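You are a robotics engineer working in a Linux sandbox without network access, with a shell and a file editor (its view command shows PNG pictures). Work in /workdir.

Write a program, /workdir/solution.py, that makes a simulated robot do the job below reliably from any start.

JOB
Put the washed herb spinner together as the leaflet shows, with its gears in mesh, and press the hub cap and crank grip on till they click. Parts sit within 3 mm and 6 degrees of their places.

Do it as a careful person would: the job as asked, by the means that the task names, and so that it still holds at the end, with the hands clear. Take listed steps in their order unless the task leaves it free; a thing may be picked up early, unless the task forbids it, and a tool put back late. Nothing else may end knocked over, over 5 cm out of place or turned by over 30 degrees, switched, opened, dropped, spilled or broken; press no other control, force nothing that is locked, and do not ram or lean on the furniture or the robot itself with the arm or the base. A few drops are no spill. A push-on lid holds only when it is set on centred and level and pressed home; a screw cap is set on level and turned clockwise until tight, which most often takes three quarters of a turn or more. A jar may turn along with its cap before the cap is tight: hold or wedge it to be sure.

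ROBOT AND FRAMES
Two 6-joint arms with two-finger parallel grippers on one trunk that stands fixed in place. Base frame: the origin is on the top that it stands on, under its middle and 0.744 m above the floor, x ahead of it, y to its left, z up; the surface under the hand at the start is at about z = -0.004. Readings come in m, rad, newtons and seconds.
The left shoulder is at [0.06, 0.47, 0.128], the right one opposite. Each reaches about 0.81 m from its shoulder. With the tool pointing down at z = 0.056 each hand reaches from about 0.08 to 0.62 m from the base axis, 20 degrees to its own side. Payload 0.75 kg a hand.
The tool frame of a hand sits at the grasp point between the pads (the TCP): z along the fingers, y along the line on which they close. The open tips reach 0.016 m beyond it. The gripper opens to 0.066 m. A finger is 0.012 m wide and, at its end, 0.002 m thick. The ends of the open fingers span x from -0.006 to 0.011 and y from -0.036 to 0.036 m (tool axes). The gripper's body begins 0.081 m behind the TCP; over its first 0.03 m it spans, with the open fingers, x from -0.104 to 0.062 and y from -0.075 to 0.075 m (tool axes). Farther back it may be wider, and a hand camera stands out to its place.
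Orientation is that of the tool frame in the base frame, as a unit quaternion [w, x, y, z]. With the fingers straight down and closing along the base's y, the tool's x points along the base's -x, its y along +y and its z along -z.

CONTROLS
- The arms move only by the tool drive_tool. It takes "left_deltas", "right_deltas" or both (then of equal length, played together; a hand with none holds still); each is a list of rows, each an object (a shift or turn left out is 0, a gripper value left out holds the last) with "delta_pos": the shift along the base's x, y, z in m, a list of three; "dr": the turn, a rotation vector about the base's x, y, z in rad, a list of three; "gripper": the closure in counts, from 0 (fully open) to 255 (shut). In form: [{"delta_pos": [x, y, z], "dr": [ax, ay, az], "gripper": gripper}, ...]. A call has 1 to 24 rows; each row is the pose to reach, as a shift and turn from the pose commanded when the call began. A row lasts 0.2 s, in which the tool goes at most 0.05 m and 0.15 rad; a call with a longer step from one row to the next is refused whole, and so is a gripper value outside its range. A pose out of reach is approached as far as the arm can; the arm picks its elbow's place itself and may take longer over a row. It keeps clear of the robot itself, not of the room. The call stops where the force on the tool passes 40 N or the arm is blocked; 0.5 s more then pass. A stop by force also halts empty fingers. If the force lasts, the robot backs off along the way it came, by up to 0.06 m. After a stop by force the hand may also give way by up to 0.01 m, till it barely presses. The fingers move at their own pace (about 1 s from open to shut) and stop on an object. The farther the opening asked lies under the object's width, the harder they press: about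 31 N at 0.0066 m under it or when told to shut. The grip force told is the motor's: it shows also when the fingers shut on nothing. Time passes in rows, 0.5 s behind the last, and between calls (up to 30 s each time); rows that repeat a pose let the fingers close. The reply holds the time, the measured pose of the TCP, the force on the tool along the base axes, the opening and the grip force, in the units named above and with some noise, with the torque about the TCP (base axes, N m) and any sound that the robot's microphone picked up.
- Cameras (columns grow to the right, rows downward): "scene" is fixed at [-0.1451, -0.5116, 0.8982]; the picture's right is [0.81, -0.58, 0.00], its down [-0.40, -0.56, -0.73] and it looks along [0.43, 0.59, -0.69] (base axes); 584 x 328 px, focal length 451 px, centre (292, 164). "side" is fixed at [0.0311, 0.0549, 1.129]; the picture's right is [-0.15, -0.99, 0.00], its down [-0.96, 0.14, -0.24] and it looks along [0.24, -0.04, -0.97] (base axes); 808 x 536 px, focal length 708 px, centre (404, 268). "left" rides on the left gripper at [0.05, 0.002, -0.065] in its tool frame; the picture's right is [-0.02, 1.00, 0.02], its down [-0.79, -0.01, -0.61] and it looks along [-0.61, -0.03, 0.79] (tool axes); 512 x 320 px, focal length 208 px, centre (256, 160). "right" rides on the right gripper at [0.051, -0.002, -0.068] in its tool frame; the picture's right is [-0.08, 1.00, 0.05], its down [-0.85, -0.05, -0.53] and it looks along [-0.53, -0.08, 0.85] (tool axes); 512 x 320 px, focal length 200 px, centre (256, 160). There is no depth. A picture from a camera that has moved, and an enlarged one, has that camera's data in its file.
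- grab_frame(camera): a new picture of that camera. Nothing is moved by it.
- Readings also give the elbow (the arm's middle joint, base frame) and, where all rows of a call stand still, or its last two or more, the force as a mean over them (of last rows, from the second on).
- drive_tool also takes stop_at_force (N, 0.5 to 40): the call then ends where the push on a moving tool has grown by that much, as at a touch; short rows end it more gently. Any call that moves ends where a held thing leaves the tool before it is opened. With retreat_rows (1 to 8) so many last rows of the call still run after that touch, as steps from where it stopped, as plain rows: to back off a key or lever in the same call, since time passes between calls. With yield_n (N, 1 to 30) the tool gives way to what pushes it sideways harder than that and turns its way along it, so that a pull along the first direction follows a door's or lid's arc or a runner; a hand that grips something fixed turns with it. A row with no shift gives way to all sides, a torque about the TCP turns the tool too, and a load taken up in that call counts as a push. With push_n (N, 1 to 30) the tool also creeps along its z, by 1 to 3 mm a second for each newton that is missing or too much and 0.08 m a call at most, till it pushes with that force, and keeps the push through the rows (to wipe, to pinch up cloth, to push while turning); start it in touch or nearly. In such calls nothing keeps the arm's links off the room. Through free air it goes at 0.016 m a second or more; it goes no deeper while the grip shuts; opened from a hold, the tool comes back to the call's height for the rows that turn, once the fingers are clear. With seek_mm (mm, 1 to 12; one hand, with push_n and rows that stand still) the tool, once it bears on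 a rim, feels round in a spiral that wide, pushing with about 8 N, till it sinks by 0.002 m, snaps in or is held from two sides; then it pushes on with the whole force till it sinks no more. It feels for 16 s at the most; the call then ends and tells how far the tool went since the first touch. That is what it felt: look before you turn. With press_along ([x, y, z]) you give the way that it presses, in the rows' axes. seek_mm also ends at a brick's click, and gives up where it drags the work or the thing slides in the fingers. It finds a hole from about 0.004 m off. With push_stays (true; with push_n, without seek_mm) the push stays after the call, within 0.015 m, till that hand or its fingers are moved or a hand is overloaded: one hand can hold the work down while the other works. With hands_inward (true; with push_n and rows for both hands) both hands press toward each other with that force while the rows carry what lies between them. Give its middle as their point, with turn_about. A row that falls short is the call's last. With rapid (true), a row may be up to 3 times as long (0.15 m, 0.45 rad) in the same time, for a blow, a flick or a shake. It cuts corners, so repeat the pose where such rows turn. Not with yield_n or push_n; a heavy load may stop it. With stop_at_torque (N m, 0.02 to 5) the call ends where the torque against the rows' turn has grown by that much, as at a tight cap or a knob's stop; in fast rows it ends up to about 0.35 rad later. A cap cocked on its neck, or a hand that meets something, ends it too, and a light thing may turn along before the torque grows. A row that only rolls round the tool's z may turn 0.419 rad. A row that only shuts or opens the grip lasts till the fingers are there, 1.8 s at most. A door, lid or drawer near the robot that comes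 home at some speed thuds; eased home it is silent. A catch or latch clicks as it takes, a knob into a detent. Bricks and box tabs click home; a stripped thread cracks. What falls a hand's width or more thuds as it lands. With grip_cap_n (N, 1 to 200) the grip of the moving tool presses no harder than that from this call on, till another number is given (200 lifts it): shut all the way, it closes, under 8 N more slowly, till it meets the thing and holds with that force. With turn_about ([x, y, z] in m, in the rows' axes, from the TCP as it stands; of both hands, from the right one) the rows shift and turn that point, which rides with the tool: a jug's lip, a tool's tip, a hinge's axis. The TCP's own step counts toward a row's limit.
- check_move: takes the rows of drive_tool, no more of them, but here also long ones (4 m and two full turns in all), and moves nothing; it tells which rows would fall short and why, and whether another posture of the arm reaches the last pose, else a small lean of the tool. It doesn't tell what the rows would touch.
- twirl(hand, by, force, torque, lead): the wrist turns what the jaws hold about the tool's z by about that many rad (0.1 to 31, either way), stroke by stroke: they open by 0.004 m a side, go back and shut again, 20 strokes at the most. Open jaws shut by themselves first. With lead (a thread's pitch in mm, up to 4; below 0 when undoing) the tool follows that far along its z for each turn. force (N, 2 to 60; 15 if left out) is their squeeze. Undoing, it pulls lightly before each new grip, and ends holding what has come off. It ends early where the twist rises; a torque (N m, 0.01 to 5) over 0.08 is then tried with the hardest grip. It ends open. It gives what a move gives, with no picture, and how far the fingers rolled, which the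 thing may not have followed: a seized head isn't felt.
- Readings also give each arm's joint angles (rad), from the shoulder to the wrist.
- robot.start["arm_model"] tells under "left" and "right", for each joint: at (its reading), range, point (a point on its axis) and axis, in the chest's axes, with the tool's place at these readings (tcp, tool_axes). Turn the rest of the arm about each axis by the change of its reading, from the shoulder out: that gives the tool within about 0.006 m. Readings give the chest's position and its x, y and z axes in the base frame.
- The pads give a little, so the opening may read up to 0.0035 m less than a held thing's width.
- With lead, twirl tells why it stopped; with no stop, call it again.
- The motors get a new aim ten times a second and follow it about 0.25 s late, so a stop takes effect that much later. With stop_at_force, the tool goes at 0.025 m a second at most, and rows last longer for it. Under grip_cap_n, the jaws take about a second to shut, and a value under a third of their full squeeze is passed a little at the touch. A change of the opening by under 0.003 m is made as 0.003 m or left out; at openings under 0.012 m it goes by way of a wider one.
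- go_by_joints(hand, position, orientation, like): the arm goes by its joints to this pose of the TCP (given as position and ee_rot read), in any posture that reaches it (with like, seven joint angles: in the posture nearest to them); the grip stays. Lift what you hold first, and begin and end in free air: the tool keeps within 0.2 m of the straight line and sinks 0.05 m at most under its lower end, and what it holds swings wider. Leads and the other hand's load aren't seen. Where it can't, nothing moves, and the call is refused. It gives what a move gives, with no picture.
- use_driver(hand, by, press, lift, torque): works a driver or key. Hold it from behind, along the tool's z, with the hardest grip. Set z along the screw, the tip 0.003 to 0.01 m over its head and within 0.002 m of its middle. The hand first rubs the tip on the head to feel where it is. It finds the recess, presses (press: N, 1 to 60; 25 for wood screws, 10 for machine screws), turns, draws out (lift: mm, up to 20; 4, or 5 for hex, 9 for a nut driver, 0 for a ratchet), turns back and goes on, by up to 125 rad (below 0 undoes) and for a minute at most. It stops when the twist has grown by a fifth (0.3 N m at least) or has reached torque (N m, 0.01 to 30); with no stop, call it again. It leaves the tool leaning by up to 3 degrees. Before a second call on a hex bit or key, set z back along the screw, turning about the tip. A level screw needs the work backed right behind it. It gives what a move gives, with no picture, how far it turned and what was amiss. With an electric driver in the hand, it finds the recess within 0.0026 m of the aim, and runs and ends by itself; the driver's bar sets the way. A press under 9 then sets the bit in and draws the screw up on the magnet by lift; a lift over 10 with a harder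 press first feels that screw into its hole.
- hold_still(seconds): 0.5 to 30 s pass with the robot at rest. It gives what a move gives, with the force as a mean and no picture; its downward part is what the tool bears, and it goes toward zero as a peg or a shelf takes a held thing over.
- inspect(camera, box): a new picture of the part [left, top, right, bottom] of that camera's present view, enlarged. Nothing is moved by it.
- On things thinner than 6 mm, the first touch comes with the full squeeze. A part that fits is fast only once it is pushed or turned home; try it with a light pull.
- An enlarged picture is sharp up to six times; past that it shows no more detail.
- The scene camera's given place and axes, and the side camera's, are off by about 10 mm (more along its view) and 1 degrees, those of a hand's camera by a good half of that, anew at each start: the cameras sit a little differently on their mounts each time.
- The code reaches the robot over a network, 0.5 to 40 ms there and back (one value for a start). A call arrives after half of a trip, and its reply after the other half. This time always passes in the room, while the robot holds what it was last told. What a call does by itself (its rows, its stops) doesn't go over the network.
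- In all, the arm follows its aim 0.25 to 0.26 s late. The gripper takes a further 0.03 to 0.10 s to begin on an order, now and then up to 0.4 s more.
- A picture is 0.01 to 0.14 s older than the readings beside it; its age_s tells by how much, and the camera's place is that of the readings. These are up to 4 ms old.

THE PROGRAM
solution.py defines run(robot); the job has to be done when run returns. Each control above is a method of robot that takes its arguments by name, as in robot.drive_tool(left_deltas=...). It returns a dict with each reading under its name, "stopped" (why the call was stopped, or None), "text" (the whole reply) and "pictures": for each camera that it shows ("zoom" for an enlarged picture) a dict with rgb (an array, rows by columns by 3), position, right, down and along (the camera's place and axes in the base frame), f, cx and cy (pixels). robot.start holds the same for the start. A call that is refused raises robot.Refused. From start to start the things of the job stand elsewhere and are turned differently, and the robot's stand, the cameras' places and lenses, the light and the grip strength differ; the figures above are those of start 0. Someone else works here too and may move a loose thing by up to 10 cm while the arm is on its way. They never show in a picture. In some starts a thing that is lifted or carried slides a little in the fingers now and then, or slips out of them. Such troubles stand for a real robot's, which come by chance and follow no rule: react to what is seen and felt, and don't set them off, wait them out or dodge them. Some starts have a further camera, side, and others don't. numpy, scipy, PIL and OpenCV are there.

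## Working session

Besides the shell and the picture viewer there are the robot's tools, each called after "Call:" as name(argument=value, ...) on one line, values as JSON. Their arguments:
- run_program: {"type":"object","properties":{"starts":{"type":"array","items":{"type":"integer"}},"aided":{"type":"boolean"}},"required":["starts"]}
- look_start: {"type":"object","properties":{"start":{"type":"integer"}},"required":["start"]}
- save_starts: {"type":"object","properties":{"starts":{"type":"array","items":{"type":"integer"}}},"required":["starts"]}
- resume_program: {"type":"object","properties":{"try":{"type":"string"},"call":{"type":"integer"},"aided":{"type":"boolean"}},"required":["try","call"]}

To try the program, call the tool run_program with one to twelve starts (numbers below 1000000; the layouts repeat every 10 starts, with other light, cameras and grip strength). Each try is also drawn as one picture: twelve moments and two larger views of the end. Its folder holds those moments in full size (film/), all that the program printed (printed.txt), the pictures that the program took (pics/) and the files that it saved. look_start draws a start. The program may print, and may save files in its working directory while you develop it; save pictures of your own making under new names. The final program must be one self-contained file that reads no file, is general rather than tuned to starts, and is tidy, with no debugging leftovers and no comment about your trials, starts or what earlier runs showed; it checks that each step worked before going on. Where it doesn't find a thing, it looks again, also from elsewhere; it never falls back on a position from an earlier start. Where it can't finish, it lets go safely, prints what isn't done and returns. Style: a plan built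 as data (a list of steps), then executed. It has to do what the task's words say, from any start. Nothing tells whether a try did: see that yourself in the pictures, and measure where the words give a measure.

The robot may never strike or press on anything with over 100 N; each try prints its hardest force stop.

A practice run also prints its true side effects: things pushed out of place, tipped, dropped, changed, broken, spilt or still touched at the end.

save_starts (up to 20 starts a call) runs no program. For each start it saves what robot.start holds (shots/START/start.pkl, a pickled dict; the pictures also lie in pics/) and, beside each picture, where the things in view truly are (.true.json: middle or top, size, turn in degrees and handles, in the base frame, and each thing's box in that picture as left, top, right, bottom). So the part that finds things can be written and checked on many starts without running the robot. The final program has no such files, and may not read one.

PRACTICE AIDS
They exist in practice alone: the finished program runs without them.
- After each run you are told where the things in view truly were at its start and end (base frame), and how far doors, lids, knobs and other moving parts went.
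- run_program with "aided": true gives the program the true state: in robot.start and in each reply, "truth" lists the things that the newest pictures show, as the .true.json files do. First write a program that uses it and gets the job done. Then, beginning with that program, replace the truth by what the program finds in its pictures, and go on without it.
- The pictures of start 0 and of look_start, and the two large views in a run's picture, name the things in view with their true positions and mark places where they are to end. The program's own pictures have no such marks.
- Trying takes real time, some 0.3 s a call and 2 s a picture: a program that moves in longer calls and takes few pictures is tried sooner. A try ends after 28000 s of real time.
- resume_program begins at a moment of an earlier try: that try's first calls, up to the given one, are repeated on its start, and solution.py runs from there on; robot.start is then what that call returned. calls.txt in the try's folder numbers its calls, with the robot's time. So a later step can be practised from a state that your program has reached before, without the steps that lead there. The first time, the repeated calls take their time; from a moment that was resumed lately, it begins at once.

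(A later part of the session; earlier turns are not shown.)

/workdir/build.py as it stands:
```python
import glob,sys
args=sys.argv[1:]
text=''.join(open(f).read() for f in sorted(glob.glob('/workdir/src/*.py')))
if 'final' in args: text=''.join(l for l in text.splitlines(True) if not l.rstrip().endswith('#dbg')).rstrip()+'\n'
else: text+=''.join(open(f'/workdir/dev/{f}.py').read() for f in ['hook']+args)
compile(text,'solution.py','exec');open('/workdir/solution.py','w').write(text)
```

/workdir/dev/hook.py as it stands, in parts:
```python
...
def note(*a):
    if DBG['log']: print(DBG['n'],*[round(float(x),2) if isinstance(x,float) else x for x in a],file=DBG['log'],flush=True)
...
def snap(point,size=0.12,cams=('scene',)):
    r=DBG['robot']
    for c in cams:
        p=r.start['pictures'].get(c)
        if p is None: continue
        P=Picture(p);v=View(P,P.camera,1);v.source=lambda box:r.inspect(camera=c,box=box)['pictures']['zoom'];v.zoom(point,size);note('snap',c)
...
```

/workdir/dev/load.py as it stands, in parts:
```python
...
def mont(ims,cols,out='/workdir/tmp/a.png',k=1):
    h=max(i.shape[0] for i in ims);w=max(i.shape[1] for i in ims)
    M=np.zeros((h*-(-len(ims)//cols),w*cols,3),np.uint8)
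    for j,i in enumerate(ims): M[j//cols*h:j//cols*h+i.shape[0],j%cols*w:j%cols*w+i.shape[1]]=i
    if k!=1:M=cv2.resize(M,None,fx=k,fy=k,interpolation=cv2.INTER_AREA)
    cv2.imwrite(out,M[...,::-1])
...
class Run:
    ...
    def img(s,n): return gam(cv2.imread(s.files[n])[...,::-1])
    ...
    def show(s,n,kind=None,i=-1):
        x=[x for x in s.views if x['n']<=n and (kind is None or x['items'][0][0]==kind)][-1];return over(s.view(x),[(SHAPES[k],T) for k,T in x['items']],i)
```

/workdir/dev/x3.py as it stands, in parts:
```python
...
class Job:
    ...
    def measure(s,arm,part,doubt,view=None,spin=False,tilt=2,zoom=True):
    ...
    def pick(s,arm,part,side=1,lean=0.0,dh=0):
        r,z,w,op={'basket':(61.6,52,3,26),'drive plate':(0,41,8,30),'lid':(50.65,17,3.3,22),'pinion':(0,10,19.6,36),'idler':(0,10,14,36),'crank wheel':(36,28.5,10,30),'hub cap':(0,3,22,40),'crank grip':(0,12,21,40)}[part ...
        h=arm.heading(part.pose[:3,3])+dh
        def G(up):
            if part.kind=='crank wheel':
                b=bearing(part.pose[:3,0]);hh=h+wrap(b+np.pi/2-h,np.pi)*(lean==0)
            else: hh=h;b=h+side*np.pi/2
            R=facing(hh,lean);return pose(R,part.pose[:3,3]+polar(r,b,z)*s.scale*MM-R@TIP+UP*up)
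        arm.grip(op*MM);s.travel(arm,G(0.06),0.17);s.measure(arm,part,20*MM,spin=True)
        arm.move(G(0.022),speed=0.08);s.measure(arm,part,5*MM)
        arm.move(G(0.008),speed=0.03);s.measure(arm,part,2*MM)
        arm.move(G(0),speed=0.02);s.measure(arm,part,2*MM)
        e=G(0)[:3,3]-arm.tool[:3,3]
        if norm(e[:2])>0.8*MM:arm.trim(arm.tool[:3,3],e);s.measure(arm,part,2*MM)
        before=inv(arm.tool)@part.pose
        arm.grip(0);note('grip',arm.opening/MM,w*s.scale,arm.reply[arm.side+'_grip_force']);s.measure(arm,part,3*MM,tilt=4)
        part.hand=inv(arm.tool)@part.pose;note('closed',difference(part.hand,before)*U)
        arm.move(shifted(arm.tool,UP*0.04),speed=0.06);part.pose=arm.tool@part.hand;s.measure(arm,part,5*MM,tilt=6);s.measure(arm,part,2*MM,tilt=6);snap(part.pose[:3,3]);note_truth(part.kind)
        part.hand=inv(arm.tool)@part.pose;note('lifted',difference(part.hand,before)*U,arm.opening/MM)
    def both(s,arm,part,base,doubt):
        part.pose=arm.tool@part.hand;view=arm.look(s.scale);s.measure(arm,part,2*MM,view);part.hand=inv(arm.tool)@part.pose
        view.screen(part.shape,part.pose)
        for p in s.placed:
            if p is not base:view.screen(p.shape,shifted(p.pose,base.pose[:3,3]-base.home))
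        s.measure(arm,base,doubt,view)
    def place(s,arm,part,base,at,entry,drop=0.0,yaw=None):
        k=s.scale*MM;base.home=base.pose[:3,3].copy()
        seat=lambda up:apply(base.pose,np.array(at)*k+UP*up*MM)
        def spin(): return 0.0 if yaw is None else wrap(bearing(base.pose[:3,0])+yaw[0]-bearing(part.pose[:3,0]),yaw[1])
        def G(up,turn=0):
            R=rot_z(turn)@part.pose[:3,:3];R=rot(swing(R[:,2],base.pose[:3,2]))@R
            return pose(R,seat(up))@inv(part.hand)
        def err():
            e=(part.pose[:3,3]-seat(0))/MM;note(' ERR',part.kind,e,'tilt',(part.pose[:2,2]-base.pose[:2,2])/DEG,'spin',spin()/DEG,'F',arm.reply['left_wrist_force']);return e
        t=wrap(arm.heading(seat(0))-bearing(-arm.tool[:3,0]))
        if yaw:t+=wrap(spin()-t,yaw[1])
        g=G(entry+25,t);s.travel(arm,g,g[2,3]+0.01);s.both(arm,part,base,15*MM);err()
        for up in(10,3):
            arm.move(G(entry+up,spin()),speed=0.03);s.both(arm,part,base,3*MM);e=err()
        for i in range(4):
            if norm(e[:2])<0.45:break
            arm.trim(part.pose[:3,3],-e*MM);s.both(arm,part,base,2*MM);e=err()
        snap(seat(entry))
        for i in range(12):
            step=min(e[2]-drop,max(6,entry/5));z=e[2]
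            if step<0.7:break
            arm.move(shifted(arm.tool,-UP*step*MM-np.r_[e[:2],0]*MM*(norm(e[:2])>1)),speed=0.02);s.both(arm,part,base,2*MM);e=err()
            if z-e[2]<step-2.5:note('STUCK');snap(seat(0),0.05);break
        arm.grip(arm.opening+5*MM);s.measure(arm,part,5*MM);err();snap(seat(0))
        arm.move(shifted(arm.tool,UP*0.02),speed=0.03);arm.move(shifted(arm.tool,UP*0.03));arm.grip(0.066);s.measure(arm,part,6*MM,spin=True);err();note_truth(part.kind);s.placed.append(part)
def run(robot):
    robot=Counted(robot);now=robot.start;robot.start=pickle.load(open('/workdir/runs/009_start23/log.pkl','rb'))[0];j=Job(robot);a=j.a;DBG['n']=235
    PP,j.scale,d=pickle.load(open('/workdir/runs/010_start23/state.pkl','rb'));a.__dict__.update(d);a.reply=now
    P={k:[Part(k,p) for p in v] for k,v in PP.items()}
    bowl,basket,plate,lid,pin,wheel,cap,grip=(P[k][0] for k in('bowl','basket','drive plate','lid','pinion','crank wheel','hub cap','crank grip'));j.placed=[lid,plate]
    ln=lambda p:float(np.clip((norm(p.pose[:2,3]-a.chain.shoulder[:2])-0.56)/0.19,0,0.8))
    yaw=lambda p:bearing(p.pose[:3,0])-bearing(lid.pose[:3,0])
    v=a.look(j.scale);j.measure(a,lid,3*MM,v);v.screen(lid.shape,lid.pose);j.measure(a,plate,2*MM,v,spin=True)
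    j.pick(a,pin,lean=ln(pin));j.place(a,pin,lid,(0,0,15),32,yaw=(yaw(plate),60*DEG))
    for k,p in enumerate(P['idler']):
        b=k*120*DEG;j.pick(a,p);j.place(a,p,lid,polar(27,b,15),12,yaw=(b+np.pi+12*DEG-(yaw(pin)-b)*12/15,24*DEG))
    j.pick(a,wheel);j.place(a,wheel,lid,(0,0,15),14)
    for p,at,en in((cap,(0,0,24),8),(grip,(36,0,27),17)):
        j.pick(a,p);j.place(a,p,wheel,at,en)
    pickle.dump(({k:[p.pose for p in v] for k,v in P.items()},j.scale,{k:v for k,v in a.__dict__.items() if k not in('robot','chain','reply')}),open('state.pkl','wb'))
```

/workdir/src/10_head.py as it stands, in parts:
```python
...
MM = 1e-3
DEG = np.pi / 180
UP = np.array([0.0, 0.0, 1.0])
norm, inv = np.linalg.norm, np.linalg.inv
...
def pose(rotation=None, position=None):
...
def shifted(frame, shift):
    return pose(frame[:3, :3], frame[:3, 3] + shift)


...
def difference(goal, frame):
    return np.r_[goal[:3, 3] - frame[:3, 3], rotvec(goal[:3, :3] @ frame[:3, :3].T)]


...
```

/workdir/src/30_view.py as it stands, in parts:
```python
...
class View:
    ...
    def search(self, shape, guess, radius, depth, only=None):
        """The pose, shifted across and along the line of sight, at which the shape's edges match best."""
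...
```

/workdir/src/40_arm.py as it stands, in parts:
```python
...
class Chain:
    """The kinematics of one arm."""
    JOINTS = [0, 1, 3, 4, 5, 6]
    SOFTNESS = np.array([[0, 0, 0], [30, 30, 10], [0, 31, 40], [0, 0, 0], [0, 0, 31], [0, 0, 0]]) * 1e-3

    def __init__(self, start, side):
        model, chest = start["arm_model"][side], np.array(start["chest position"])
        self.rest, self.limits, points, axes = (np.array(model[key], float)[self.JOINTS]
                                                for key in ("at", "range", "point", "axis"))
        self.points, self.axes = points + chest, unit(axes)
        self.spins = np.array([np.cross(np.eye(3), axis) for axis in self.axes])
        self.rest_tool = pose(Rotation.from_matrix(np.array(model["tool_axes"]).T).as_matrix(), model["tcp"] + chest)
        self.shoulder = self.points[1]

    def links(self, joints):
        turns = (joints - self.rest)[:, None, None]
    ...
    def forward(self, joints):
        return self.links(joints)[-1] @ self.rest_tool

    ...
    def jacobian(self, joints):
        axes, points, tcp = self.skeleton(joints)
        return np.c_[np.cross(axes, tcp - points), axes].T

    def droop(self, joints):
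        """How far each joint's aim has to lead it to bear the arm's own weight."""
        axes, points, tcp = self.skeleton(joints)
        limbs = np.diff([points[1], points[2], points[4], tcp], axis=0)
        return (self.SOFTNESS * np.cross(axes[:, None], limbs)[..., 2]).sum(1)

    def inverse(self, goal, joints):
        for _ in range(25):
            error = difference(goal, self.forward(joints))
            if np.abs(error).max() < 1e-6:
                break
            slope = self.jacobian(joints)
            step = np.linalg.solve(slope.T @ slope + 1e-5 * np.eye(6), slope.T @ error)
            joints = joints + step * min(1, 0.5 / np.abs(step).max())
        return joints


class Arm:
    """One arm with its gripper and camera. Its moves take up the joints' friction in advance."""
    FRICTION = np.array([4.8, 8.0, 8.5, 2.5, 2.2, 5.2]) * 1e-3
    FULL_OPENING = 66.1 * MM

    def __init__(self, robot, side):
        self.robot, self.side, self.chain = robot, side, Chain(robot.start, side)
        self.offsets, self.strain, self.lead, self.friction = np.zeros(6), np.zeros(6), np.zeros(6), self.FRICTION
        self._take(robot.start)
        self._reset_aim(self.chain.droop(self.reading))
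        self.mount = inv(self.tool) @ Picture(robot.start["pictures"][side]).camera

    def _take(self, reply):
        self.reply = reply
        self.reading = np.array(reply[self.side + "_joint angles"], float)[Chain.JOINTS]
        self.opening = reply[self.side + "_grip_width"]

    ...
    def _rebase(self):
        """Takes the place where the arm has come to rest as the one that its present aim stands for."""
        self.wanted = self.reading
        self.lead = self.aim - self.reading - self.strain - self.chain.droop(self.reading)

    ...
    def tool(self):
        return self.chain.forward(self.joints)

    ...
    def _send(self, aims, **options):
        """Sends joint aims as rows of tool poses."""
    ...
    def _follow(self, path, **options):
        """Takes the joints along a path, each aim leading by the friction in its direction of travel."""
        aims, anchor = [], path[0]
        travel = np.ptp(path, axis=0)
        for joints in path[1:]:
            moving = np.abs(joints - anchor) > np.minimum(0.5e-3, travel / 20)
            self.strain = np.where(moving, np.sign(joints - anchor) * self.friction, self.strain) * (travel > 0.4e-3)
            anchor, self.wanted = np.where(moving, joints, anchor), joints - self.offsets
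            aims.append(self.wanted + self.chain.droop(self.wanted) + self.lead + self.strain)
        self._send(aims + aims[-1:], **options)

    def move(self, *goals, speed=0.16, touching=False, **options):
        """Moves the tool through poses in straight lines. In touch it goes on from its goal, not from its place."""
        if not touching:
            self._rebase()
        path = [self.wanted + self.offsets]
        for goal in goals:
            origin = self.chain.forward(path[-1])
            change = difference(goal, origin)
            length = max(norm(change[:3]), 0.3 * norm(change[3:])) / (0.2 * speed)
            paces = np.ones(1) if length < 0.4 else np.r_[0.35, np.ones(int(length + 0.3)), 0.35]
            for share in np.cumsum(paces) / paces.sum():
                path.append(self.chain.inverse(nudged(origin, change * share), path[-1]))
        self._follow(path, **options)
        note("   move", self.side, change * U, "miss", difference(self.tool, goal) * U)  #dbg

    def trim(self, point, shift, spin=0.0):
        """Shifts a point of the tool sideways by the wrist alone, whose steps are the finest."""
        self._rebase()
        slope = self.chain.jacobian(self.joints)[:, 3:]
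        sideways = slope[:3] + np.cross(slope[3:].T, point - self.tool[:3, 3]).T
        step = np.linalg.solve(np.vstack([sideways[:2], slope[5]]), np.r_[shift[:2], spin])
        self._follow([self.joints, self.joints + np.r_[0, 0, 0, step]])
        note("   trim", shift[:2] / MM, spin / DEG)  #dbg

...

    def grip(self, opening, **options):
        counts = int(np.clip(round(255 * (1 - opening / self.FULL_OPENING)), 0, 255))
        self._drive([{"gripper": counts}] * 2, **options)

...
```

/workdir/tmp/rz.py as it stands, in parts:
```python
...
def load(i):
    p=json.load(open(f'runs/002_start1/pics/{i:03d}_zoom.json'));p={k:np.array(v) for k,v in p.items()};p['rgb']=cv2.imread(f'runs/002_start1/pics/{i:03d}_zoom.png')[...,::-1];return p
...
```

```bash
cd /workdir && grep -e move runs/011_start23/log.txt | tr -s ' ' | sed -n '1,20p' | cut -c1-150; python -c "
exec(open('dev/load.py').read());r=Run('011_start23')
for a in r.arm[:22]:print(a['n'],a['q'],((a['aim']-a['q']-a['strain'])*1e3).round(0))"
```

```text
240 move left [ 0. -0. -86.27 0. 0. 0. ] miss [ -1.09 -0.78 -13.8 0.46 0.66 0.03]
243 move left [ 3.61 0.04 -23.04 -0.46 -0.66 -0.03] miss [ 2.03 1.4 6.5 -0.13 -0.29 -0.05]
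246 move left [ -2.51 -2.22 -20.06 0.13 0.29 0.05] miss [-1. -1.04 2.75 -0.38 -0.07 0.23]
249 move left [ 1.49 1.36 -11.62 0.38 0.07 -0.23] miss [-0.89 2.54 -6.01 0.77 0.45 0.07]
258 move left [ 0. 0. 40. 0. 0. 0.] miss [-0.06 1.96 -3.46 0.73 0.34 0.12]
264 move left [ 0. -0. -10. 0. -0. -0.] miss [-0.85 -3.39 -2.6 -1.48 1.09 2.83]
268 move left [ 0.43 4.5 -12.17 2.12 -0.22 4.98] miss [-2.72 -8.61 2.14 -1.79 2.72 4.88]
272 move left [ 4.37 8.43 -10.59 1.52 -4.38 -1.31] miss [ 16.69 -13.9 23.67 -2.11 0.56 6.48]
293 move left [ 1.86 0.54 -6.4 0. 0. 0. ] miss [ 4.12 -1.84 -4.29 1.11 0.83 -0.08]
297 move left [-3.57 1.35 -6.4 0. 0. 0. ] miss [ 8.63 -5.18 16.02 -0.32 -1.32 0.18]
306 move left [ 0. 0. 20. 0. 0. 0.] miss [-15.62 5.33 -12.66 -1.68 0.17 -0.88]
307 move left [ 0. 0. 30. 0. 0. 0.] miss [-24.51 11.94 -22.14 -1.5 1.15 -0.37]
312 move left [ -0. -0. -86.36 0. 0. 0. ] miss [ 93.06 -112. 69.04 4.53 -2.5 -7.55]
314 move left [ -93.06 112. -107.04 -4.53 2.5 7.55] miss [ 167.47 -209.97 121.5 4.11 -6.92 -8.76]
318 move left [-167.47 209.97 -135.5 -4.11 6.92 8.76] miss [ 122.61 -168.89 65.38 1.8 -1.99 -7.09]
322 move left [-122.61 168.89 -73.38 -1.8 1.99 7.09] miss [-2.59 -1.22 0.95 -0.61 -0.24 -0.55]
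331 move left [ 0. 0. 40. 0. 0. 0.] miss [ 0.06 -0.08 -0.3 0.06 0.13 0.01]
337 move left [ 0. -0. -10. 0. 0. 0.] miss [ 1.24 1.46 -0.75 0.16 0.29 0.46]
341 move left [ -1.7 -2.47 -14.79 -0.4 -0.28 -3.21] miss [-1.43 -0.85 -2.47 0.19 -0.02 -0. ]
345 move left [ 1.53 0.48 -4.53 0.23 -0.04 -5.04] miss [ 1.41 2.09 1.77 -0.1 -0.02 0.03]
239 [ 0.52 -0.03  1.85 -0.01  1.07 -0.15] [ -2. -11.  -3.   5. -10.   1.]
240 [ 1.07  0.82  0.84 -0.04  1.2   0.01] [ -2. -36. -11.  -1.   4.   1.]
243 [ 1.06  0.82  0.9  -0.04  1.13  0.  ] [  1. -26.  -9.   1.  -4.   5.]
246 [ 1.07  0.84  0.92 -0.04  1.08  0.01] [ -1. -20. -12.   1.   0.  -2.]
249 [ 1.07  0.86  0.93 -0.04  1.07  0.01] [  0. -27. -16.   1.  -4.  -2.]
252 [ 1.06  0.86  0.92 -0.04  1.07  0.  ] [  1. -27.  -2.  -0. -12.   4.]
255 [ 1.07  0.86  0.92 -0.04  1.05  0.  ] [  0. -27.  -2.  -0.   2.   4.]
258 [ 1.06  0.84  0.84 -0.04  1.17  0.  ] [  1. -34.   1.   1.  -9.   3.]
264 [ 0.68 -0.05  1.88 -0.07  1.03  0.27] [    2.  1625. -3352.   -81.  1698.  -173.]
268 [ 0.71 -0.01  1.86 -0.1   1.06  0.48] [   -4.  1604. -3314.  -119.  1659.  -253.]
272 [ 0.72  0.02  1.79 -0.17  1.06  0.6 ] [   -2.  1559. -3178.  -129.  1571.  -354.]
276 [ 0.72  0.02  1.79 -0.13  1.15  0.56] [   -2.  1558. -3177.  -169.  1587.  -328.]
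280 [ 0.72  0.02  1.79 -0.14  1.16  0.61] [   -2.  1556. -3177.  -202.  1582.  -370.]
284 [ 0.72  0.02  1.79 -0.15  1.17  0.66] [   -2.  1556. -3177.  -219.  1574.  -408.]
288 [ 0.72  0.02  1.79 -0.17  1.17  0.69] [   -2.  1556. -3177.  -225.  1569.  -429.]
293 [ 0.71  0.06  1.78 -0.17  1.17  0.68] [   -2.  1524. -3151.  -220.  1550.  -426.]
297 [ 0.72  0.06  1.75 -0.18  1.18  0.69] [   -3.  1519. -3091.  -210.  1517.  -429.]
302 [ 0.72  0.06  1.75 -0.18  1.18  0.69] [   -3.  1519. -3091.  -208.  1518.  -429.]
306 [ 0.72 -0.01  1.8  -0.16  1.17  0.67] [   -5.  1572. -3199.  -233.  1591.  -420.]
307 [ 0.72 -0.1   1.88 -0.12  1.18  0.66] [   -5.  1646. -3357.  -265.  1677.  -416.]
308 [ 0.72 -0.1   1.89 -0.12  1.18  0.65] [   -5.  1652. -3362.  -270.  1679.  -414.]
311 [ 0.72 -0.1   1.89 -0.12  1.17  0.65] [   -5.  1652. -3362.  -270.  1682.  -414.]
```

```bash
cd /workdir && cat > tmp/k.py <<'EOF'
exec(open('dev/load.py').read());r=Run('011_start23');c=Chain(pickle.load(open('/workdir/runs/009_start23/log.pkl','rb'))[0],'left')
np.set_printoptions(precision=1,formatter={'float':lambda x:'%5.1f'%x})
prev=None
for a,b in zip(r.arm,r.arm[1:]):
    v=[x for x in r.views if a['n']<x['n']<b['n'] and x['items'][0][0]=='lid']
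    if not v or a['n']<330 or a['n']>500:prev=None;continue
    L=v[0]['items'][0][1];T=c.forward(a['q']+a['off'])
    if prev:
        p,Lp,Tp=prev;Tt=Lp@inv(L)@T;dq=np.linalg.solve(c.jacobian((a['q']+p['q'])/2+a['off']),difference(Tt,Tp))
        print(a['n'],'cmd',(a['aim']-p['aim'])*1e3,'want',(a['wanted']-p['q'])[3:]*1e3,'read',(a['q']-p['q'])*1e3,'true',dq*1e3)
    prev=(a,L,T)
EOF
python tmp/k.py | head -24
```

```text
341 cmd [ 19.3   7.3  40.8   7.3 -57.1 -57.9] want [  3.0 -57.1 -50.1] read [ 11.0   9.0  47.0   0.0 -63.0 -44.0] true [ 11.1   7.4  49.1  -0.4 -64.3 -40.4]
345 cmd [-15.8   7.3   5.5  -6.6 -12.2 -89.5] want [ -2.2 -12.2 -89.5] read [ -9.0   4.0   4.0  -1.0  -9.0 -96.0] true [ -8.2   5.4   0.9  -2.7  -7.7 -95.5]
349 cmd [  6.8 -11.5  -8.8  16.7   7.5  -3.6] want [ 12.3   2.0  -3.6] read [  0.0   0.0   0.0  10.0   4.0  -3.0] true [ -0.5  -1.1   1.3  11.8   3.2  -3.1]
353 cmd [  0.0  -0.0  -0.0   1.7  -8.9  -0.5] want [  1.7  -3.4  -0.5] read [  0.0   0.0  -2.0   5.0  -7.0  -4.0] true [  0.1   0.3  -0.7   3.7  -7.0  -3.0]
357 cmd [  0.0   0.0   0.0  -6.6  10.6   8.4] want [ -2.2   5.1   0.6] read [  0.0   0.0   0.0  -3.0   9.0   0.0] true [ -0.3  -0.1  -0.1  -1.5   8.5   0.2]
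361 cmd [  0.0  -0.0  -0.0   2.1  -8.8  -3.8] want [ -0.1  -3.3   0.1] read [  0.0   0.0   0.0   0.0  -7.0   0.0] true [  0.1   1.0  -1.3  -1.1  -5.5  -0.7]
366 cmd [ -0.0  17.3  21.6  -0.0 -18.5   0.1] want [ -0.0 -18.5   0.1] read [  0.0  -2.0   9.0  -7.0 -16.0   0.0] true [  0.0  -3.4   8.9  -6.4 -17.9   1.5]
409 cmd [-18.8  24.2  15.4  10.1 -40.5 -21.9] want [  5.8 -40.5 -14.1] read [-17.0  29.0   9.0   5.0 -30.0 -10.0] true [-17.7  28.9   8.3   7.2 -30.3 -12.4]
413 cmd [ -1.7   2.7  21.4  -2.3 -31.5  -2.6] want [ -0.2 -31.4  -2.6] read [ -2.0   7.0  17.0   3.0 -35.0  -5.0] true [ -2.7   6.3  18.4   3.1 -34.8  -5.7]
417 cmd [  6.8 -11.5  -8.8  -3.5  12.9   8.3] want [ -1.4   7.4   0.5] read [  0.0   0.0   0.0   0.0  13.0   0.0] true [  0.1   0.5  -0.9  -1.4  12.5  -1.8]
421 cmd [  0.0  -0.0  -0.0   2.0  -9.5  -3.9] want [ -0.1  -4.0   0.0] read [  0.0   0.0   0.0  -1.0  -7.0   0.0] true [ -0.2  -0.6   0.9  -1.4  -8.1   1.6]
425 cmd [  0.0   0.0   0.0   3.9   8.6  -4.4] want [  1.7   3.1  -0.5] read [  0.0   0.0   0.0   3.0   5.0   0.0] true [  0.1   0.6  -0.9   3.6   7.2  -1.3]
429 cmd [  0.0  -0.0  -0.0  -6.5  -8.5   8.5] want [ -2.2  -3.0   0.7] read [  0.0   0.0   0.0  -3.0  -5.0   0.0] true [ -0.1  -0.8   1.2  -4.0  -7.7   1.3]
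434 cmd [  0.0  17.9  21.0   2.2 -18.5  -4.0] want [  0.0 -18.5  -0.1] read [  0.0   0.0  19.0  -2.0 -23.0   0.0] true [  0.7   3.9  14.3  -0.5 -20.0   5.3]
438 cmd [  0.0   6.8  11.8   0.0 -18.5  -0.0] want [  0.0 -18.5  -0.0] read [  0.0   4.0  11.0   2.0 -19.0   0.0] true [ -0.7  -0.7  15.3   1.0 -22.4  32.7]
442 cmd [  0.0   5.5   9.0   0.0 -14.4  -0.0] want [  0.0 -14.4  -0.0] read [  0.0   3.0   7.0   1.0 -16.0   3.0] true [ -0.6   2.3  10.3   0.7 -15.6  30.2]
446 cmd [  0.0   1.1   1.7   0.0  -2.8  -0.0] want [  0.0  -2.8  -0.0] read [  0.0   2.0   2.0   0.0  -2.0   2.0] true [ -0.2   0.8   2.3   0.2  -3.2  12.1]
485 cmd [  8.8 -25.8  41.9 -17.1 -45.6  23.9] want [-12.8 -45.6  16.1] read [  9.0  -8.0  43.0 -14.0 -47.0  16.0] true [  7.5  -9.4  44.6 -12.9 -45.8   6.0]
489 cmd [  2.4  35.0  14.8  -2.0 -25.7  13.4] want [ -2.0 -25.7  13.4] read [  1.0  14.0  21.0  -2.0 -37.0   7.0] true [  1.7  14.2  21.6  -1.9 -36.7   3.9]
494 cmd [ -6.8   6.9  12.4   2.1 -19.2  -3.8] want [ -0.0 -19.2   0.1] read [  0.0  12.0  11.0   0.0 -12.0   3.0] true [ -0.4  11.4  10.0  -0.2 -14.8  -2.9]
497 cmd [ -0.0   6.6  10.7  -0.0 -17.3   0.1] want [ -0.0 -17.3   0.1] read [  0.0   1.0  10.0   0.0 -16.0   0.0] true [  0.2   2.1  10.4   0.1 -16.0   5.2]
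500 cmd [ -0.0   2.2   3.6  -0.0  -5.8   0.0] want [ -0.0  -5.8   0.0] read [  0.0   4.0   0.0   0.0  -3.0   0.0] true [ -0.0   3.6   1.0  -0.0  -2.2   0.1]
```

```bash
cd /workdir
awk '$1>=381 && $1<=398' runs/011_start23/log.txt | tr -s ' ' | sed "s/{.*}//" | cut -c1-130;  awk '$1>=430' runs/011_start23/log.txt | grep -e STUCK -e TEXT -e lifted -e '[0-9] grip ' -e truth | tr -s ' ' | cut -c1-100;python -c "
exec(open('dev/load.py').read());r=Run('011_start23');mont([r.show(238),r.show(262),r.show(274),r.show(363),r.show(364,i=0),r.show(432),r.img(570),r.img(645),r.img(713)],3,k=0.9)"
```

```text
381 move left [ 0. -0. -86.36 0. -0. 0. ] miss [-2.41 -0.95 -2.19 0.05 0.22 0.11]
383 spin lead 0.22
383 see idler 0.59 328  d [ 1.67 -1.92 0. -0.23 -0.19 1.88] z -1.0 tilt [-0.2 0.23] yaw -89.12
384 move left [ 4.08 -0.98 -35.81 -0.05 -0.22 -0.11] miss [ 0.73 -3.29 3.29 -0.45 -0.27 -0.28]
386 see idler 0.58 324  d [-0.33 0.2 0.25 0.05 0.09 -0.44] z -0.74 tilt [-0.11 0.18] yaw -89.56
387 move left [ -1.06 3.5 -17.04 0.45 0.27 0.28] miss [ 0.79 -3.71 8.59 -0.92 -0.61 -0.05]
389 see idler 0.55 325  d [ 0.02 -0.14 0.34 -0.03 0.12 -1.55] z -0.4 tilt [0.02 0.2 ] yaw -91.1
390 move left [ -0.77 3.56 -16.24 0.92 0.61 0.05] miss [-0.81 3.93 -5.26 0.76 0.11 -0.26]
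392 see idler 0.54 306  d [-0.22 0.14 0.12 -0.02 0.02 -0.13] z -0.28 tilt [0.04 0.22] yaw -91.23
393 trim [ 0.58 -3.78] 0.0
395 see idler 0.54 310  d [ 0.26 0.25 0.1 -0. -0.11 -0.06] z -0.17 tilt [-0.07 0.23] yaw -91.29
396 grip 30.4 13.5 33.3
398 see idler 0.56 296  d [ 0.76 0.23 0.11 0.05 -0.01 2.04] z -0.07 tilt [-0.09 0.18] yaw -89.25
398 closed [ 1.27 1.09 -0.12 -0.13 0.43 -1.96]
458 truth idler [0.377, 0.209, 0.099] [0.077, 0.121] -28.0 47
458 truth idler [0.394, 0.26, 0.09] [0.082, 0.099] -58.0 0
458 truth idler [0.348, 0.533, 0.008] [-0.001, 0.016] -116.0 0
472 grip 12.2 13.5 32.8
480 truth idler [0.377, 0.209, 0.099] [0.077, 0.121] -28.0 47
480 truth idler [0.394, 0.26, 0.09] [0.082, 0.099] -58.0 0
480 truth idler [0.349, 0.532, 0.052] [0.043, 0.06] -116.0 0
480 lifted [-1.04 -0.34 -1. -0.38 -0.41 -1.56] 12.2
511 truth idler [0.377, 0.209, 0.099] [0.077, 0.121] -28.0 47
511 truth idler [0.393, 0.26, 0.09] [0.082, 0.099] -57.0 0
511 truth idler [0.349, 0.254, 0.09] [0.082, 0.099] -161.0 0
528 grip 11.0 9.64 33.9
536 truth crank wheel [0.318, 0.026, 0.056] [0.035, 0.078] -77.0 0
536 lifted [-0.64 -0.76 -0.01 -0.03 -0.2 0.06] 11.0
569 STUCK
579 truth crank wheel [0.372, 0.242, 0.116] [0.09, 0.142] -130.0 6
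596 grip 19.8 21.22 32.8
604 truth hub cap [0.22, -0.026, 0.049] [0.042, 0.056] 100.0 1
604 lifted [-0.04 0.7 -0.01 0.11 0. -0.02] 19.8
650 truth hub cap [0.37, 0.243, 0.124] [0.116, 0.132] 136.0 7
667 grip 19.0 20.25 33.0
675 truth crank grip [0.215, 0.145, 0.054] [0.041, 0.068] 138.0 0
675 lifted [-0.82 0.06 0.08 0.02 -0.13 -0. ] 19.0
712 STUCK
722 truth crank grip [0.347, 0.213, 0.128] [0.112, 0.144] 167.0 11
```

View /workdir/tmp/a.png

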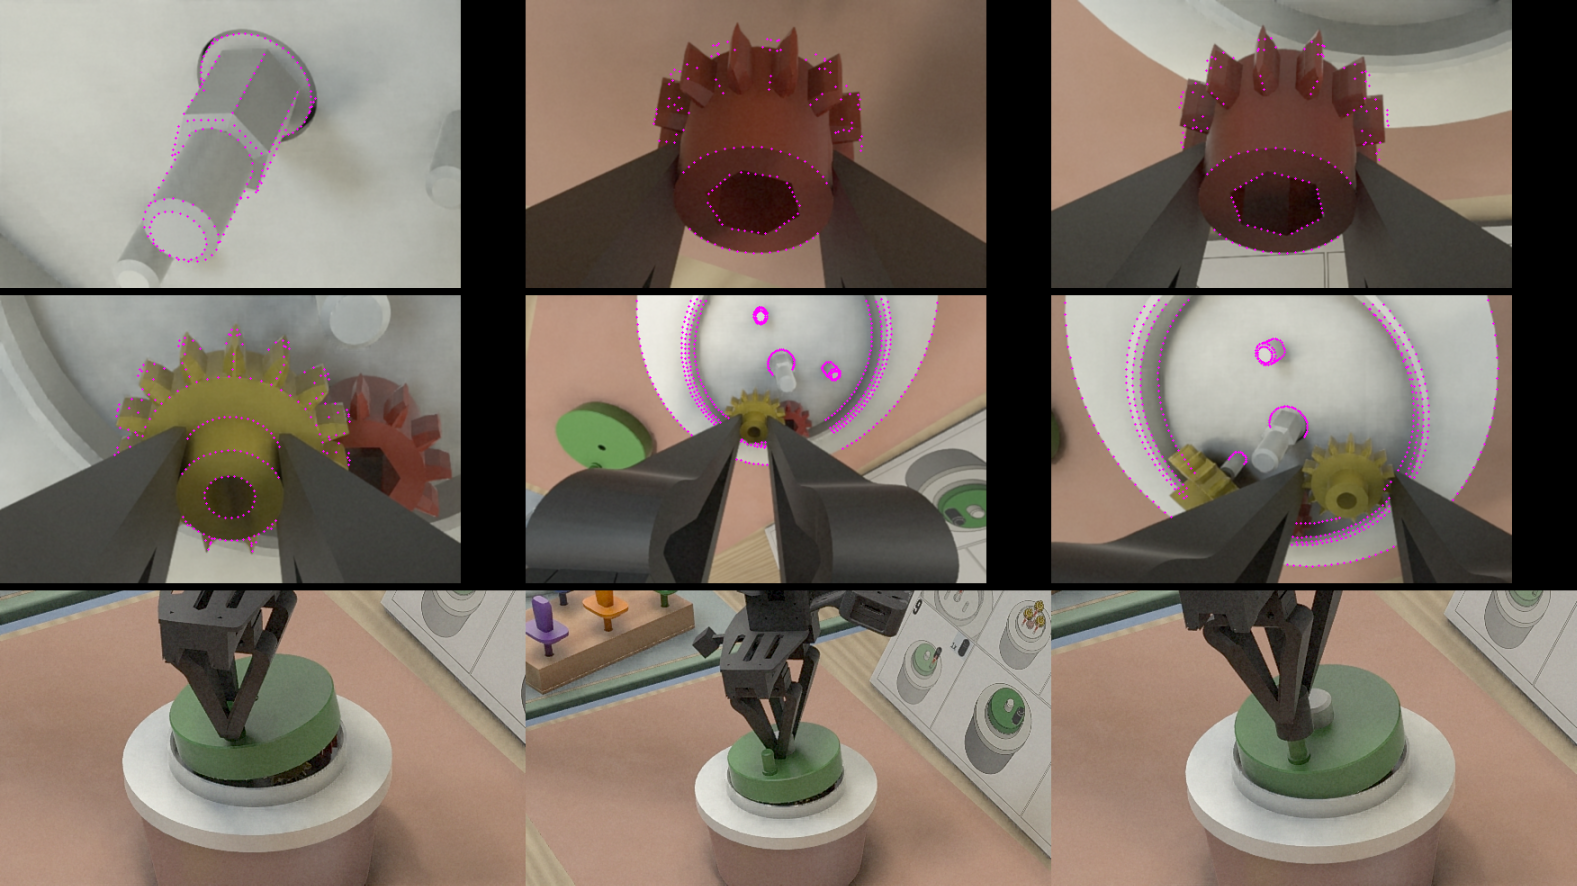

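```bash
cd /workdir
python - <<'EOF'
s=open('src/40_arm.py').read()
s=s.replace("joints = joints + step * min(1, 0.5 / np.abs(step).max())","joints = np.clip(joints + step * min(1, 0.5 / np.abs(step).max()), *self.limits.T)")
s=s.replace("        self.shoulder = self.points[1]\n","        self.shoulder = self.points[1]\n        self.limits[2, 0] = self.LEAST_ELBOW\n")
s=s.replace("    SOFTNESS =","    LEAST_ELBOW = 0.4\n    SOFTNESS =")
a=s.index('    def trim(');b=s.index('    def grip(')
s=s[:a]+'''    def trim(self, point, shift, spin=0.0, touching=False, **options):
        """Shifts a point of the tool finely. The waist and the elbow, whose steps are coarse, stay still."""
        if not touching:
            self._rebase()
        joints, step = self.wanted + self.offsets, np.zeros(6)
        slope = self.chain.jacobian(joints)[:, self.FINE]
        at_point = slope[:3] + np.cross(slope[3:].T, point - self.tool[:3, 3]).T
        step[self.FINE] = np.linalg.solve(np.vstack([at_point, slope[5]]), np.r_[shift, spin])
        rows = int(max(norm(shift) / (3 * MM), abs(spin) / (4 * DEG))) + 1
        self._follow(np.linspace(joints, joints + step, rows + 1), **options)
        note("   trim", np.array(shift) / MM, spin / DEG, "miss", difference(self.tool, self.goal)[:3] / MM)  #dbg

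    def feel_friction(self):
        """Measures each joint's friction by rocking it a little in free air."""
        middle, reach, readings = self.aim, 1.8 * self.FRICTION + 4e-3, []
        for side in (1, -1) * 3:
            self._send([middle + side * reach * share for share in (0.6, 1, 1)])
            readings.append(side * self.reading)
        self.friction = np.clip(0.95 * (reach - np.mean(readings, 0)) - 0.5e-3, 0, 2 * self.FRICTION)
        self.strain = -self.friction
        note("friction", self.side, self.friction * 1e3)  #dbg

'''+s[b:]
s=s.replace("    FULL_OPENING","    FINE = [1, 3, 4, 5]\n    FULL_OPENING",1)
open('src/40_arm.py','w').write(s)
s=open('dev/x3.py').read()
s=s.replace("'idler':(0,10,14,36)","'idler':(0,10.5,14,26)").replace("(0,10,19.6,36)","(0,11,19.6,31)").replace("(36,28.5,10,30)","(36,30,10,26)")
s=s.replace("if norm(e[:2])>0.8*MM:arm.trim","if norm(e)>0.8*MM:arm.trim")
a=s.index("        for i in range(4):\n            if norm(e[:2])");b=s.index("        arm.grip(arm.opening+5*MM)")
s=s[:a]+'''        def fine(e,z):
            for i in range(5):
                if norm(e[:2])<0.4 and abs(e[2]-z)<1:break
                arm.trim(part.pose[:3,3],np.r_[-e[:2],(z-e[2])*(abs(z-e[2])>1)]*MM,spin());s.both(arm,part,base,2*MM);e=err()
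            return e
        e=fine(e,entry+2)
        snap(seat(entry),0.04)
        for i in range(12):
            step=min(e[2]-drop,5);z=e[2]
            if step<0.7:break
            if i==0 or press: arm.trim(part.pose[:3,3],-UP*(step if i==0 else 3)*MM,touching=i>0)
            else: arm.move(shifted(arm.tool,-UP*step*MM),speed=0.02)
            s.both(arm,part,base,2*MM);e=err()
            if press:
                if arm.reply['left_wrist_force'][2]>33:break
            elif z-e[2]<step-3:note('STUCK');break
        snap(seat(0),0.04)
        if press:arm.move(arm.tool,touching=True)
'''+s[b:]
s=s.replace("drop=0.0,yaw=None","drop=0.0,yaw=None,press=False").replace("j.place(a,p,wheel,at,en)","j.place(a,p,wheel,at,en,press=True,drop=-3)")
s=s.replace("a.reply=now","a.reply=now;a.feel_friction();j.measure(a,lid,15*MM);j.measure(a,lid,3*MM)").replace("j.pick(a,pin,lean=ln(pin));j.place(a,pin,lid,(0,0,15),32,","j.pick(a,pin,lean=0.42);j.place(a,pin,lid,(0,0,15),16.5,").replace("b=k*120*DEG;j.pick(a,p);","b=k*120*DEG;j.pick(a,p,dh=-1.7*(k==1));")
open('dev/x3.py','w').write(s)
EOF
python build.py x3
```

```text
(no output)
```

Call:
resume_program(try="010_start23", call=235, aided=true)

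```text
start 23: the program crashed; ended at 143 s after 6 calls; force stops 0; side effects: none; picture: runs/012_start23/film.png
truly, at the start (base frame, m): spinner bowl middle [0.367, 0.237, 0.038], turned -86.0 degrees; spinner basket middle [0.438, 0.434, 0.029], turned -74.0 degrees; drive plate middle [0.286, 0.413, 0.026], turned -70.0 degrees; spinner lid middle [0.455, 0.041, 0.012], turned -91.0 degrees; pinion gear middle [0.365, -0.064, 0.008], turned -120.0 degrees; idler gear middle [0.206, 0.243, 0.008], turned -44.0 degrees; idler gear middle [0.261, 0.194, 0.008], turned -91.0 degrees; idler gear middle [0.348, 0.533, 0.008], turned -116.0 degrees; crank wheel middle [0.318, 0.027, 0.02], turned -77.0 degrees; hub cap middle [0.218, -0.023, 0.006], turned 99.0 degrees; crank grip middle [0.214, 0.147, 0.013], turned 138.0 degrees; seal ring middle [0.301, -0.459, 0.015], turned -90.0 degrees; carbon cartridge middle [0.345, -0.331, 0.045], turned -83.0 degrees; filter base middle [0.483, -0.537, 0.022], turned -107.0 degrees; seal ring middle [0.3, -0.558, 0.015], turned -90.0 degrees; seal rest middle [0.3, -0.558, 0.006], turned -90.0 degrees
truly, at the end (base frame, m): spinner bowl middle [0.368, 0.239, 0.038], turned -87.0 degrees; drive plate middle [0.368, 0.239, 0.088], turned -93.0 degrees; spinner lid middle [0.368, 0.239, 0.083], turned -77.0 degrees; pinion gear middle [0.365, -0.064, 0.008], turned -120.0 degrees; idler gear middle [0.206, 0.243, 0.008], turned -44.0 degrees; idler gear middle [0.261, 0.194, 0.008], turned -91.0 degrees; idler gear middle [0.348, 0.533, 0.008], turned -116.0 degrees; crank wheel middle [0.318, 0.027, 0.02], turned -77.0 degrees; hub cap middle [0.218, -0.023, 0.006], turned 99.0 degrees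; crank grip middle [0.214, 0.147, 0.013], turned 138.0 degrees; seal ring middle [0.301, -0.459, 0.015], turned -90.0 degrees; seal ring middle [0.3, -0.558, 0.015], turned -90.0 degrees; carbon cartridge middle [0.345, -0.331, 0.045], turned -83.0 degrees; herb spinner leaflet middle [0.677, 0.265, 0.142], turned -87.0 degrees; seal rest middle [0.3, -0.558, 0.006], turned -90.0 degrees; seal ring middle [0.326, -0.625, 0.01], turned -85.0 degrees
Traceback (most recent call last):
  File "solution.py", line 757, in run
    PP,j.scale,d=pickle.load(open('/workdir/runs/010_start23/state.pkl','rb'));a.__dict__.update(d);a.reply=now;a.feel_friction();j.measure(a,lid,15*MM);j.measure(a,lid,3*MM)
                                                                                                                                              ^^^
UnboundLocalError: cannot access local variable 'lid' where it is not associated with a value
```

```bash
cd /workdir && grep -e ERR -e STUCK -e TEXT -e friction -e '[0-9] grip ' runs/012_start23/log.txt | python -c "
import sys,re
for l in sys.stdin:
    l=re.sub(r'-?\d+\.\d*',lambda m:'%.1f'%float(m.group()),l);l=re.sub(r' +',' ',l).replace('ERR ','').replace('tilt ','').replace('spin ','');print(re.sub(r'F \[.*, (.*)\]',r'F\1',l).strip()[:150])"
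```

```text
241 friction left [5.5 8.6 4.7 0.9 3.3 2.9]
```

```bash
cd /workdir && python - <<'EOF'
s=open('src/40_arm.py').read()
a=s.index('    def feel_friction(');b=s.index('    def grip(')
s=s[:a]+s[b:]
s=s.replace("""        self._send(aims + aims[-1:], **options)
""","""        before = self.reading
        self._send(aims + aims[-1:], **options)
        self._learn_friction(self.reading - before)

    def _learn_friction(self, moved):
        \"\"\"A joint that has turned back shows its friction in how far its lag has changed.\"\"\"
        lag = self.aim - self.reading - self.chain.droop(self.reading)
        way = np.sign(self.strain) * (moved * np.sign(self.strain) > 1.5e-3)
        if np.abs(moved[1:3]).max() > 0.2:
            self.last_way = np.zeros(6)
        turned = way * self.last_way < 0
        self.reversals += turned
        surprise = np.clip(way * (lag - self.last_lag) / 2 - 0.3e-3 - self.friction, -3e-3, 3e-3)
        self.friction = np.clip(self.friction + turned * surprise / np.minimum(self.reversals + 1.5, 6),
                                0.1e-3, 2 * self.FRICTION)
        self.last_way, self.last_lag = np.where(way, way, self.last_way), np.where(way, lag, self.last_lag)
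""")
s=s.replace("        self._take(robot.start)\n","        self.last_way, self.last_lag, self.reversals = np.zeros(6), np.zeros(6), np.zeros(6)\n        self._take(robot.start)\n")
s=s.replace("[4.8, 8.0, 8.5, 2.5, 2.2, 5.2]","[4.2, 7.5, 6.5, 1.8, 1.6, 4.0]").replace('"miss", difference(self.tool, goal) * U)','"miss", difference(self.tool, goal) * U, "W", self.friction * 1e3)')
open('src/40_arm.py','w').write(s)
s=open('dev/x3.py').read()
s=s.replace("a.reply=now;a.feel_friction();j.measure(a,lid,15*MM);j.measure(a,lid,3*MM)","a.reply=now;a.friction=a.FRICTION")
open('dev/x3.py','w').write(s)
EOF
cat > dev/lg.py <<'EOF'
import sys,re,glob
d=sorted(glob.glob(f'/workdir/runs/*{sys.argv[1]}'))[-1];pat=sys.argv[2];lo,hi=(list(map(int,sys.argv[3:5]))+[99999])[:2] if len(sys.argv)>3 else (0,99999)
for l in open(d+'/log.txt'):
    if not l[:1].isdigit() or not lo<=int(l.split()[0])<=hi or not re.search(pat,l):continue
    l=re.sub(r'\[[^\]]*\]',lambda b:re.sub(r'-?\d+\.\d*',lambda m:('%.1f'%float(m.group())).replace('-0.0','0').replace('.0','') or '0',b.group()),l)
    l=re.sub(r' +',' ',l).replace('[ ','[').replace(' ]',']').replace("'","");print(re.sub(r'F \[.*, (.*)\]',r'F\1',l).strip()[:200])
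EOF
python build.py x3
```

```text
(no output)
```

Call:
resume_program(try="010_start23", call=235, aided=true)

```text
start 23: the program ran to its end; ended at 427 s after 597 calls; force stops 0; side effects: none; picture: runs/013_start23/film.png
truly, at the start (base frame, m): spinner bowl middle [0.367, 0.237, 0.038], turned -86.0 degrees; spinner basket middle [0.438, 0.434, 0.029], turned -74.0 degrees; drive plate middle [0.286, 0.413, 0.026], turned -70.0 degrees; spinner lid middle [0.455, 0.041, 0.012], turned -91.0 degrees; pinion gear middle [0.365, -0.064, 0.008], turned -120.0 degrees; idler gear middle [0.206, 0.243, 0.008], turned -44.0 degrees; idler gear middle [0.261, 0.194, 0.008], turned -91.0 degrees; idler gear middle [0.348, 0.533, 0.008], turned -116.0 degrees; crank wheel middle [0.318, 0.027, 0.02], turned -77.0 degrees; hub cap middle [0.218, -0.023, 0.006], turned 99.0 degrees; crank grip middle [0.214, 0.147, 0.013], turned 138.0 degrees; seal ring middle [0.301, -0.459, 0.015], turned -90.0 degrees; carbon cartridge middle [0.345, -0.331, 0.045], turned -83.0 degrees; filter base middle [0.483, -0.537, 0.022], turned -107.0 degrees; seal ring middle [0.3, -0.558, 0.015], turned -90.0 degrees; seal rest middle [0.3, -0.558, 0.006], turned -90.0 degrees
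truly, at the end (base frame, m): spinner bowl middle [0.369, 0.238, 0.038], turned -87.0 degrees; drive plate middle [0.369, 0.237, 0.088], turned -90.0 degrees; spinner lid middle [0.369, 0.238, 0.083], turned -76.0 degrees; pinion gear middle [0.369, 0.237, 0.09], turned -82.0 degrees; idler gear middle [0.375, 0.212, 0.09], turned -24.0 degrees; idler gear middle [0.388, 0.256, 0.09], turned 25.0 degrees; crank wheel middle [0.369, 0.237, 0.103], turned -125.0 degrees; hub cap middle [0.369, 0.237, 0.112], turned 141.0 degrees; crank grip middle [0.349, 0.209, 0.121], turned 165.0 degrees; seal ring middle [0.301, -0.459, 0.015], turned -90.0 degrees; seal ring middle [0.3, -0.558, 0.015], turned -90.0 degrees; carbon cartridge middle [0.345, -0.331, 0.045], turned -83.0 degrees; seal rest middle [0.3, -0.558, 0.006], turned -90.0 degrees; seal ring middle [0.326, -0.625, 0.01], turned -85.0 degrees; resin cartridge middle [0.418, -0.291, 0.045], turned -66.0 degrees; filter base middle [0.483, -0.537, 0.022], turned -107.0 degrees
```

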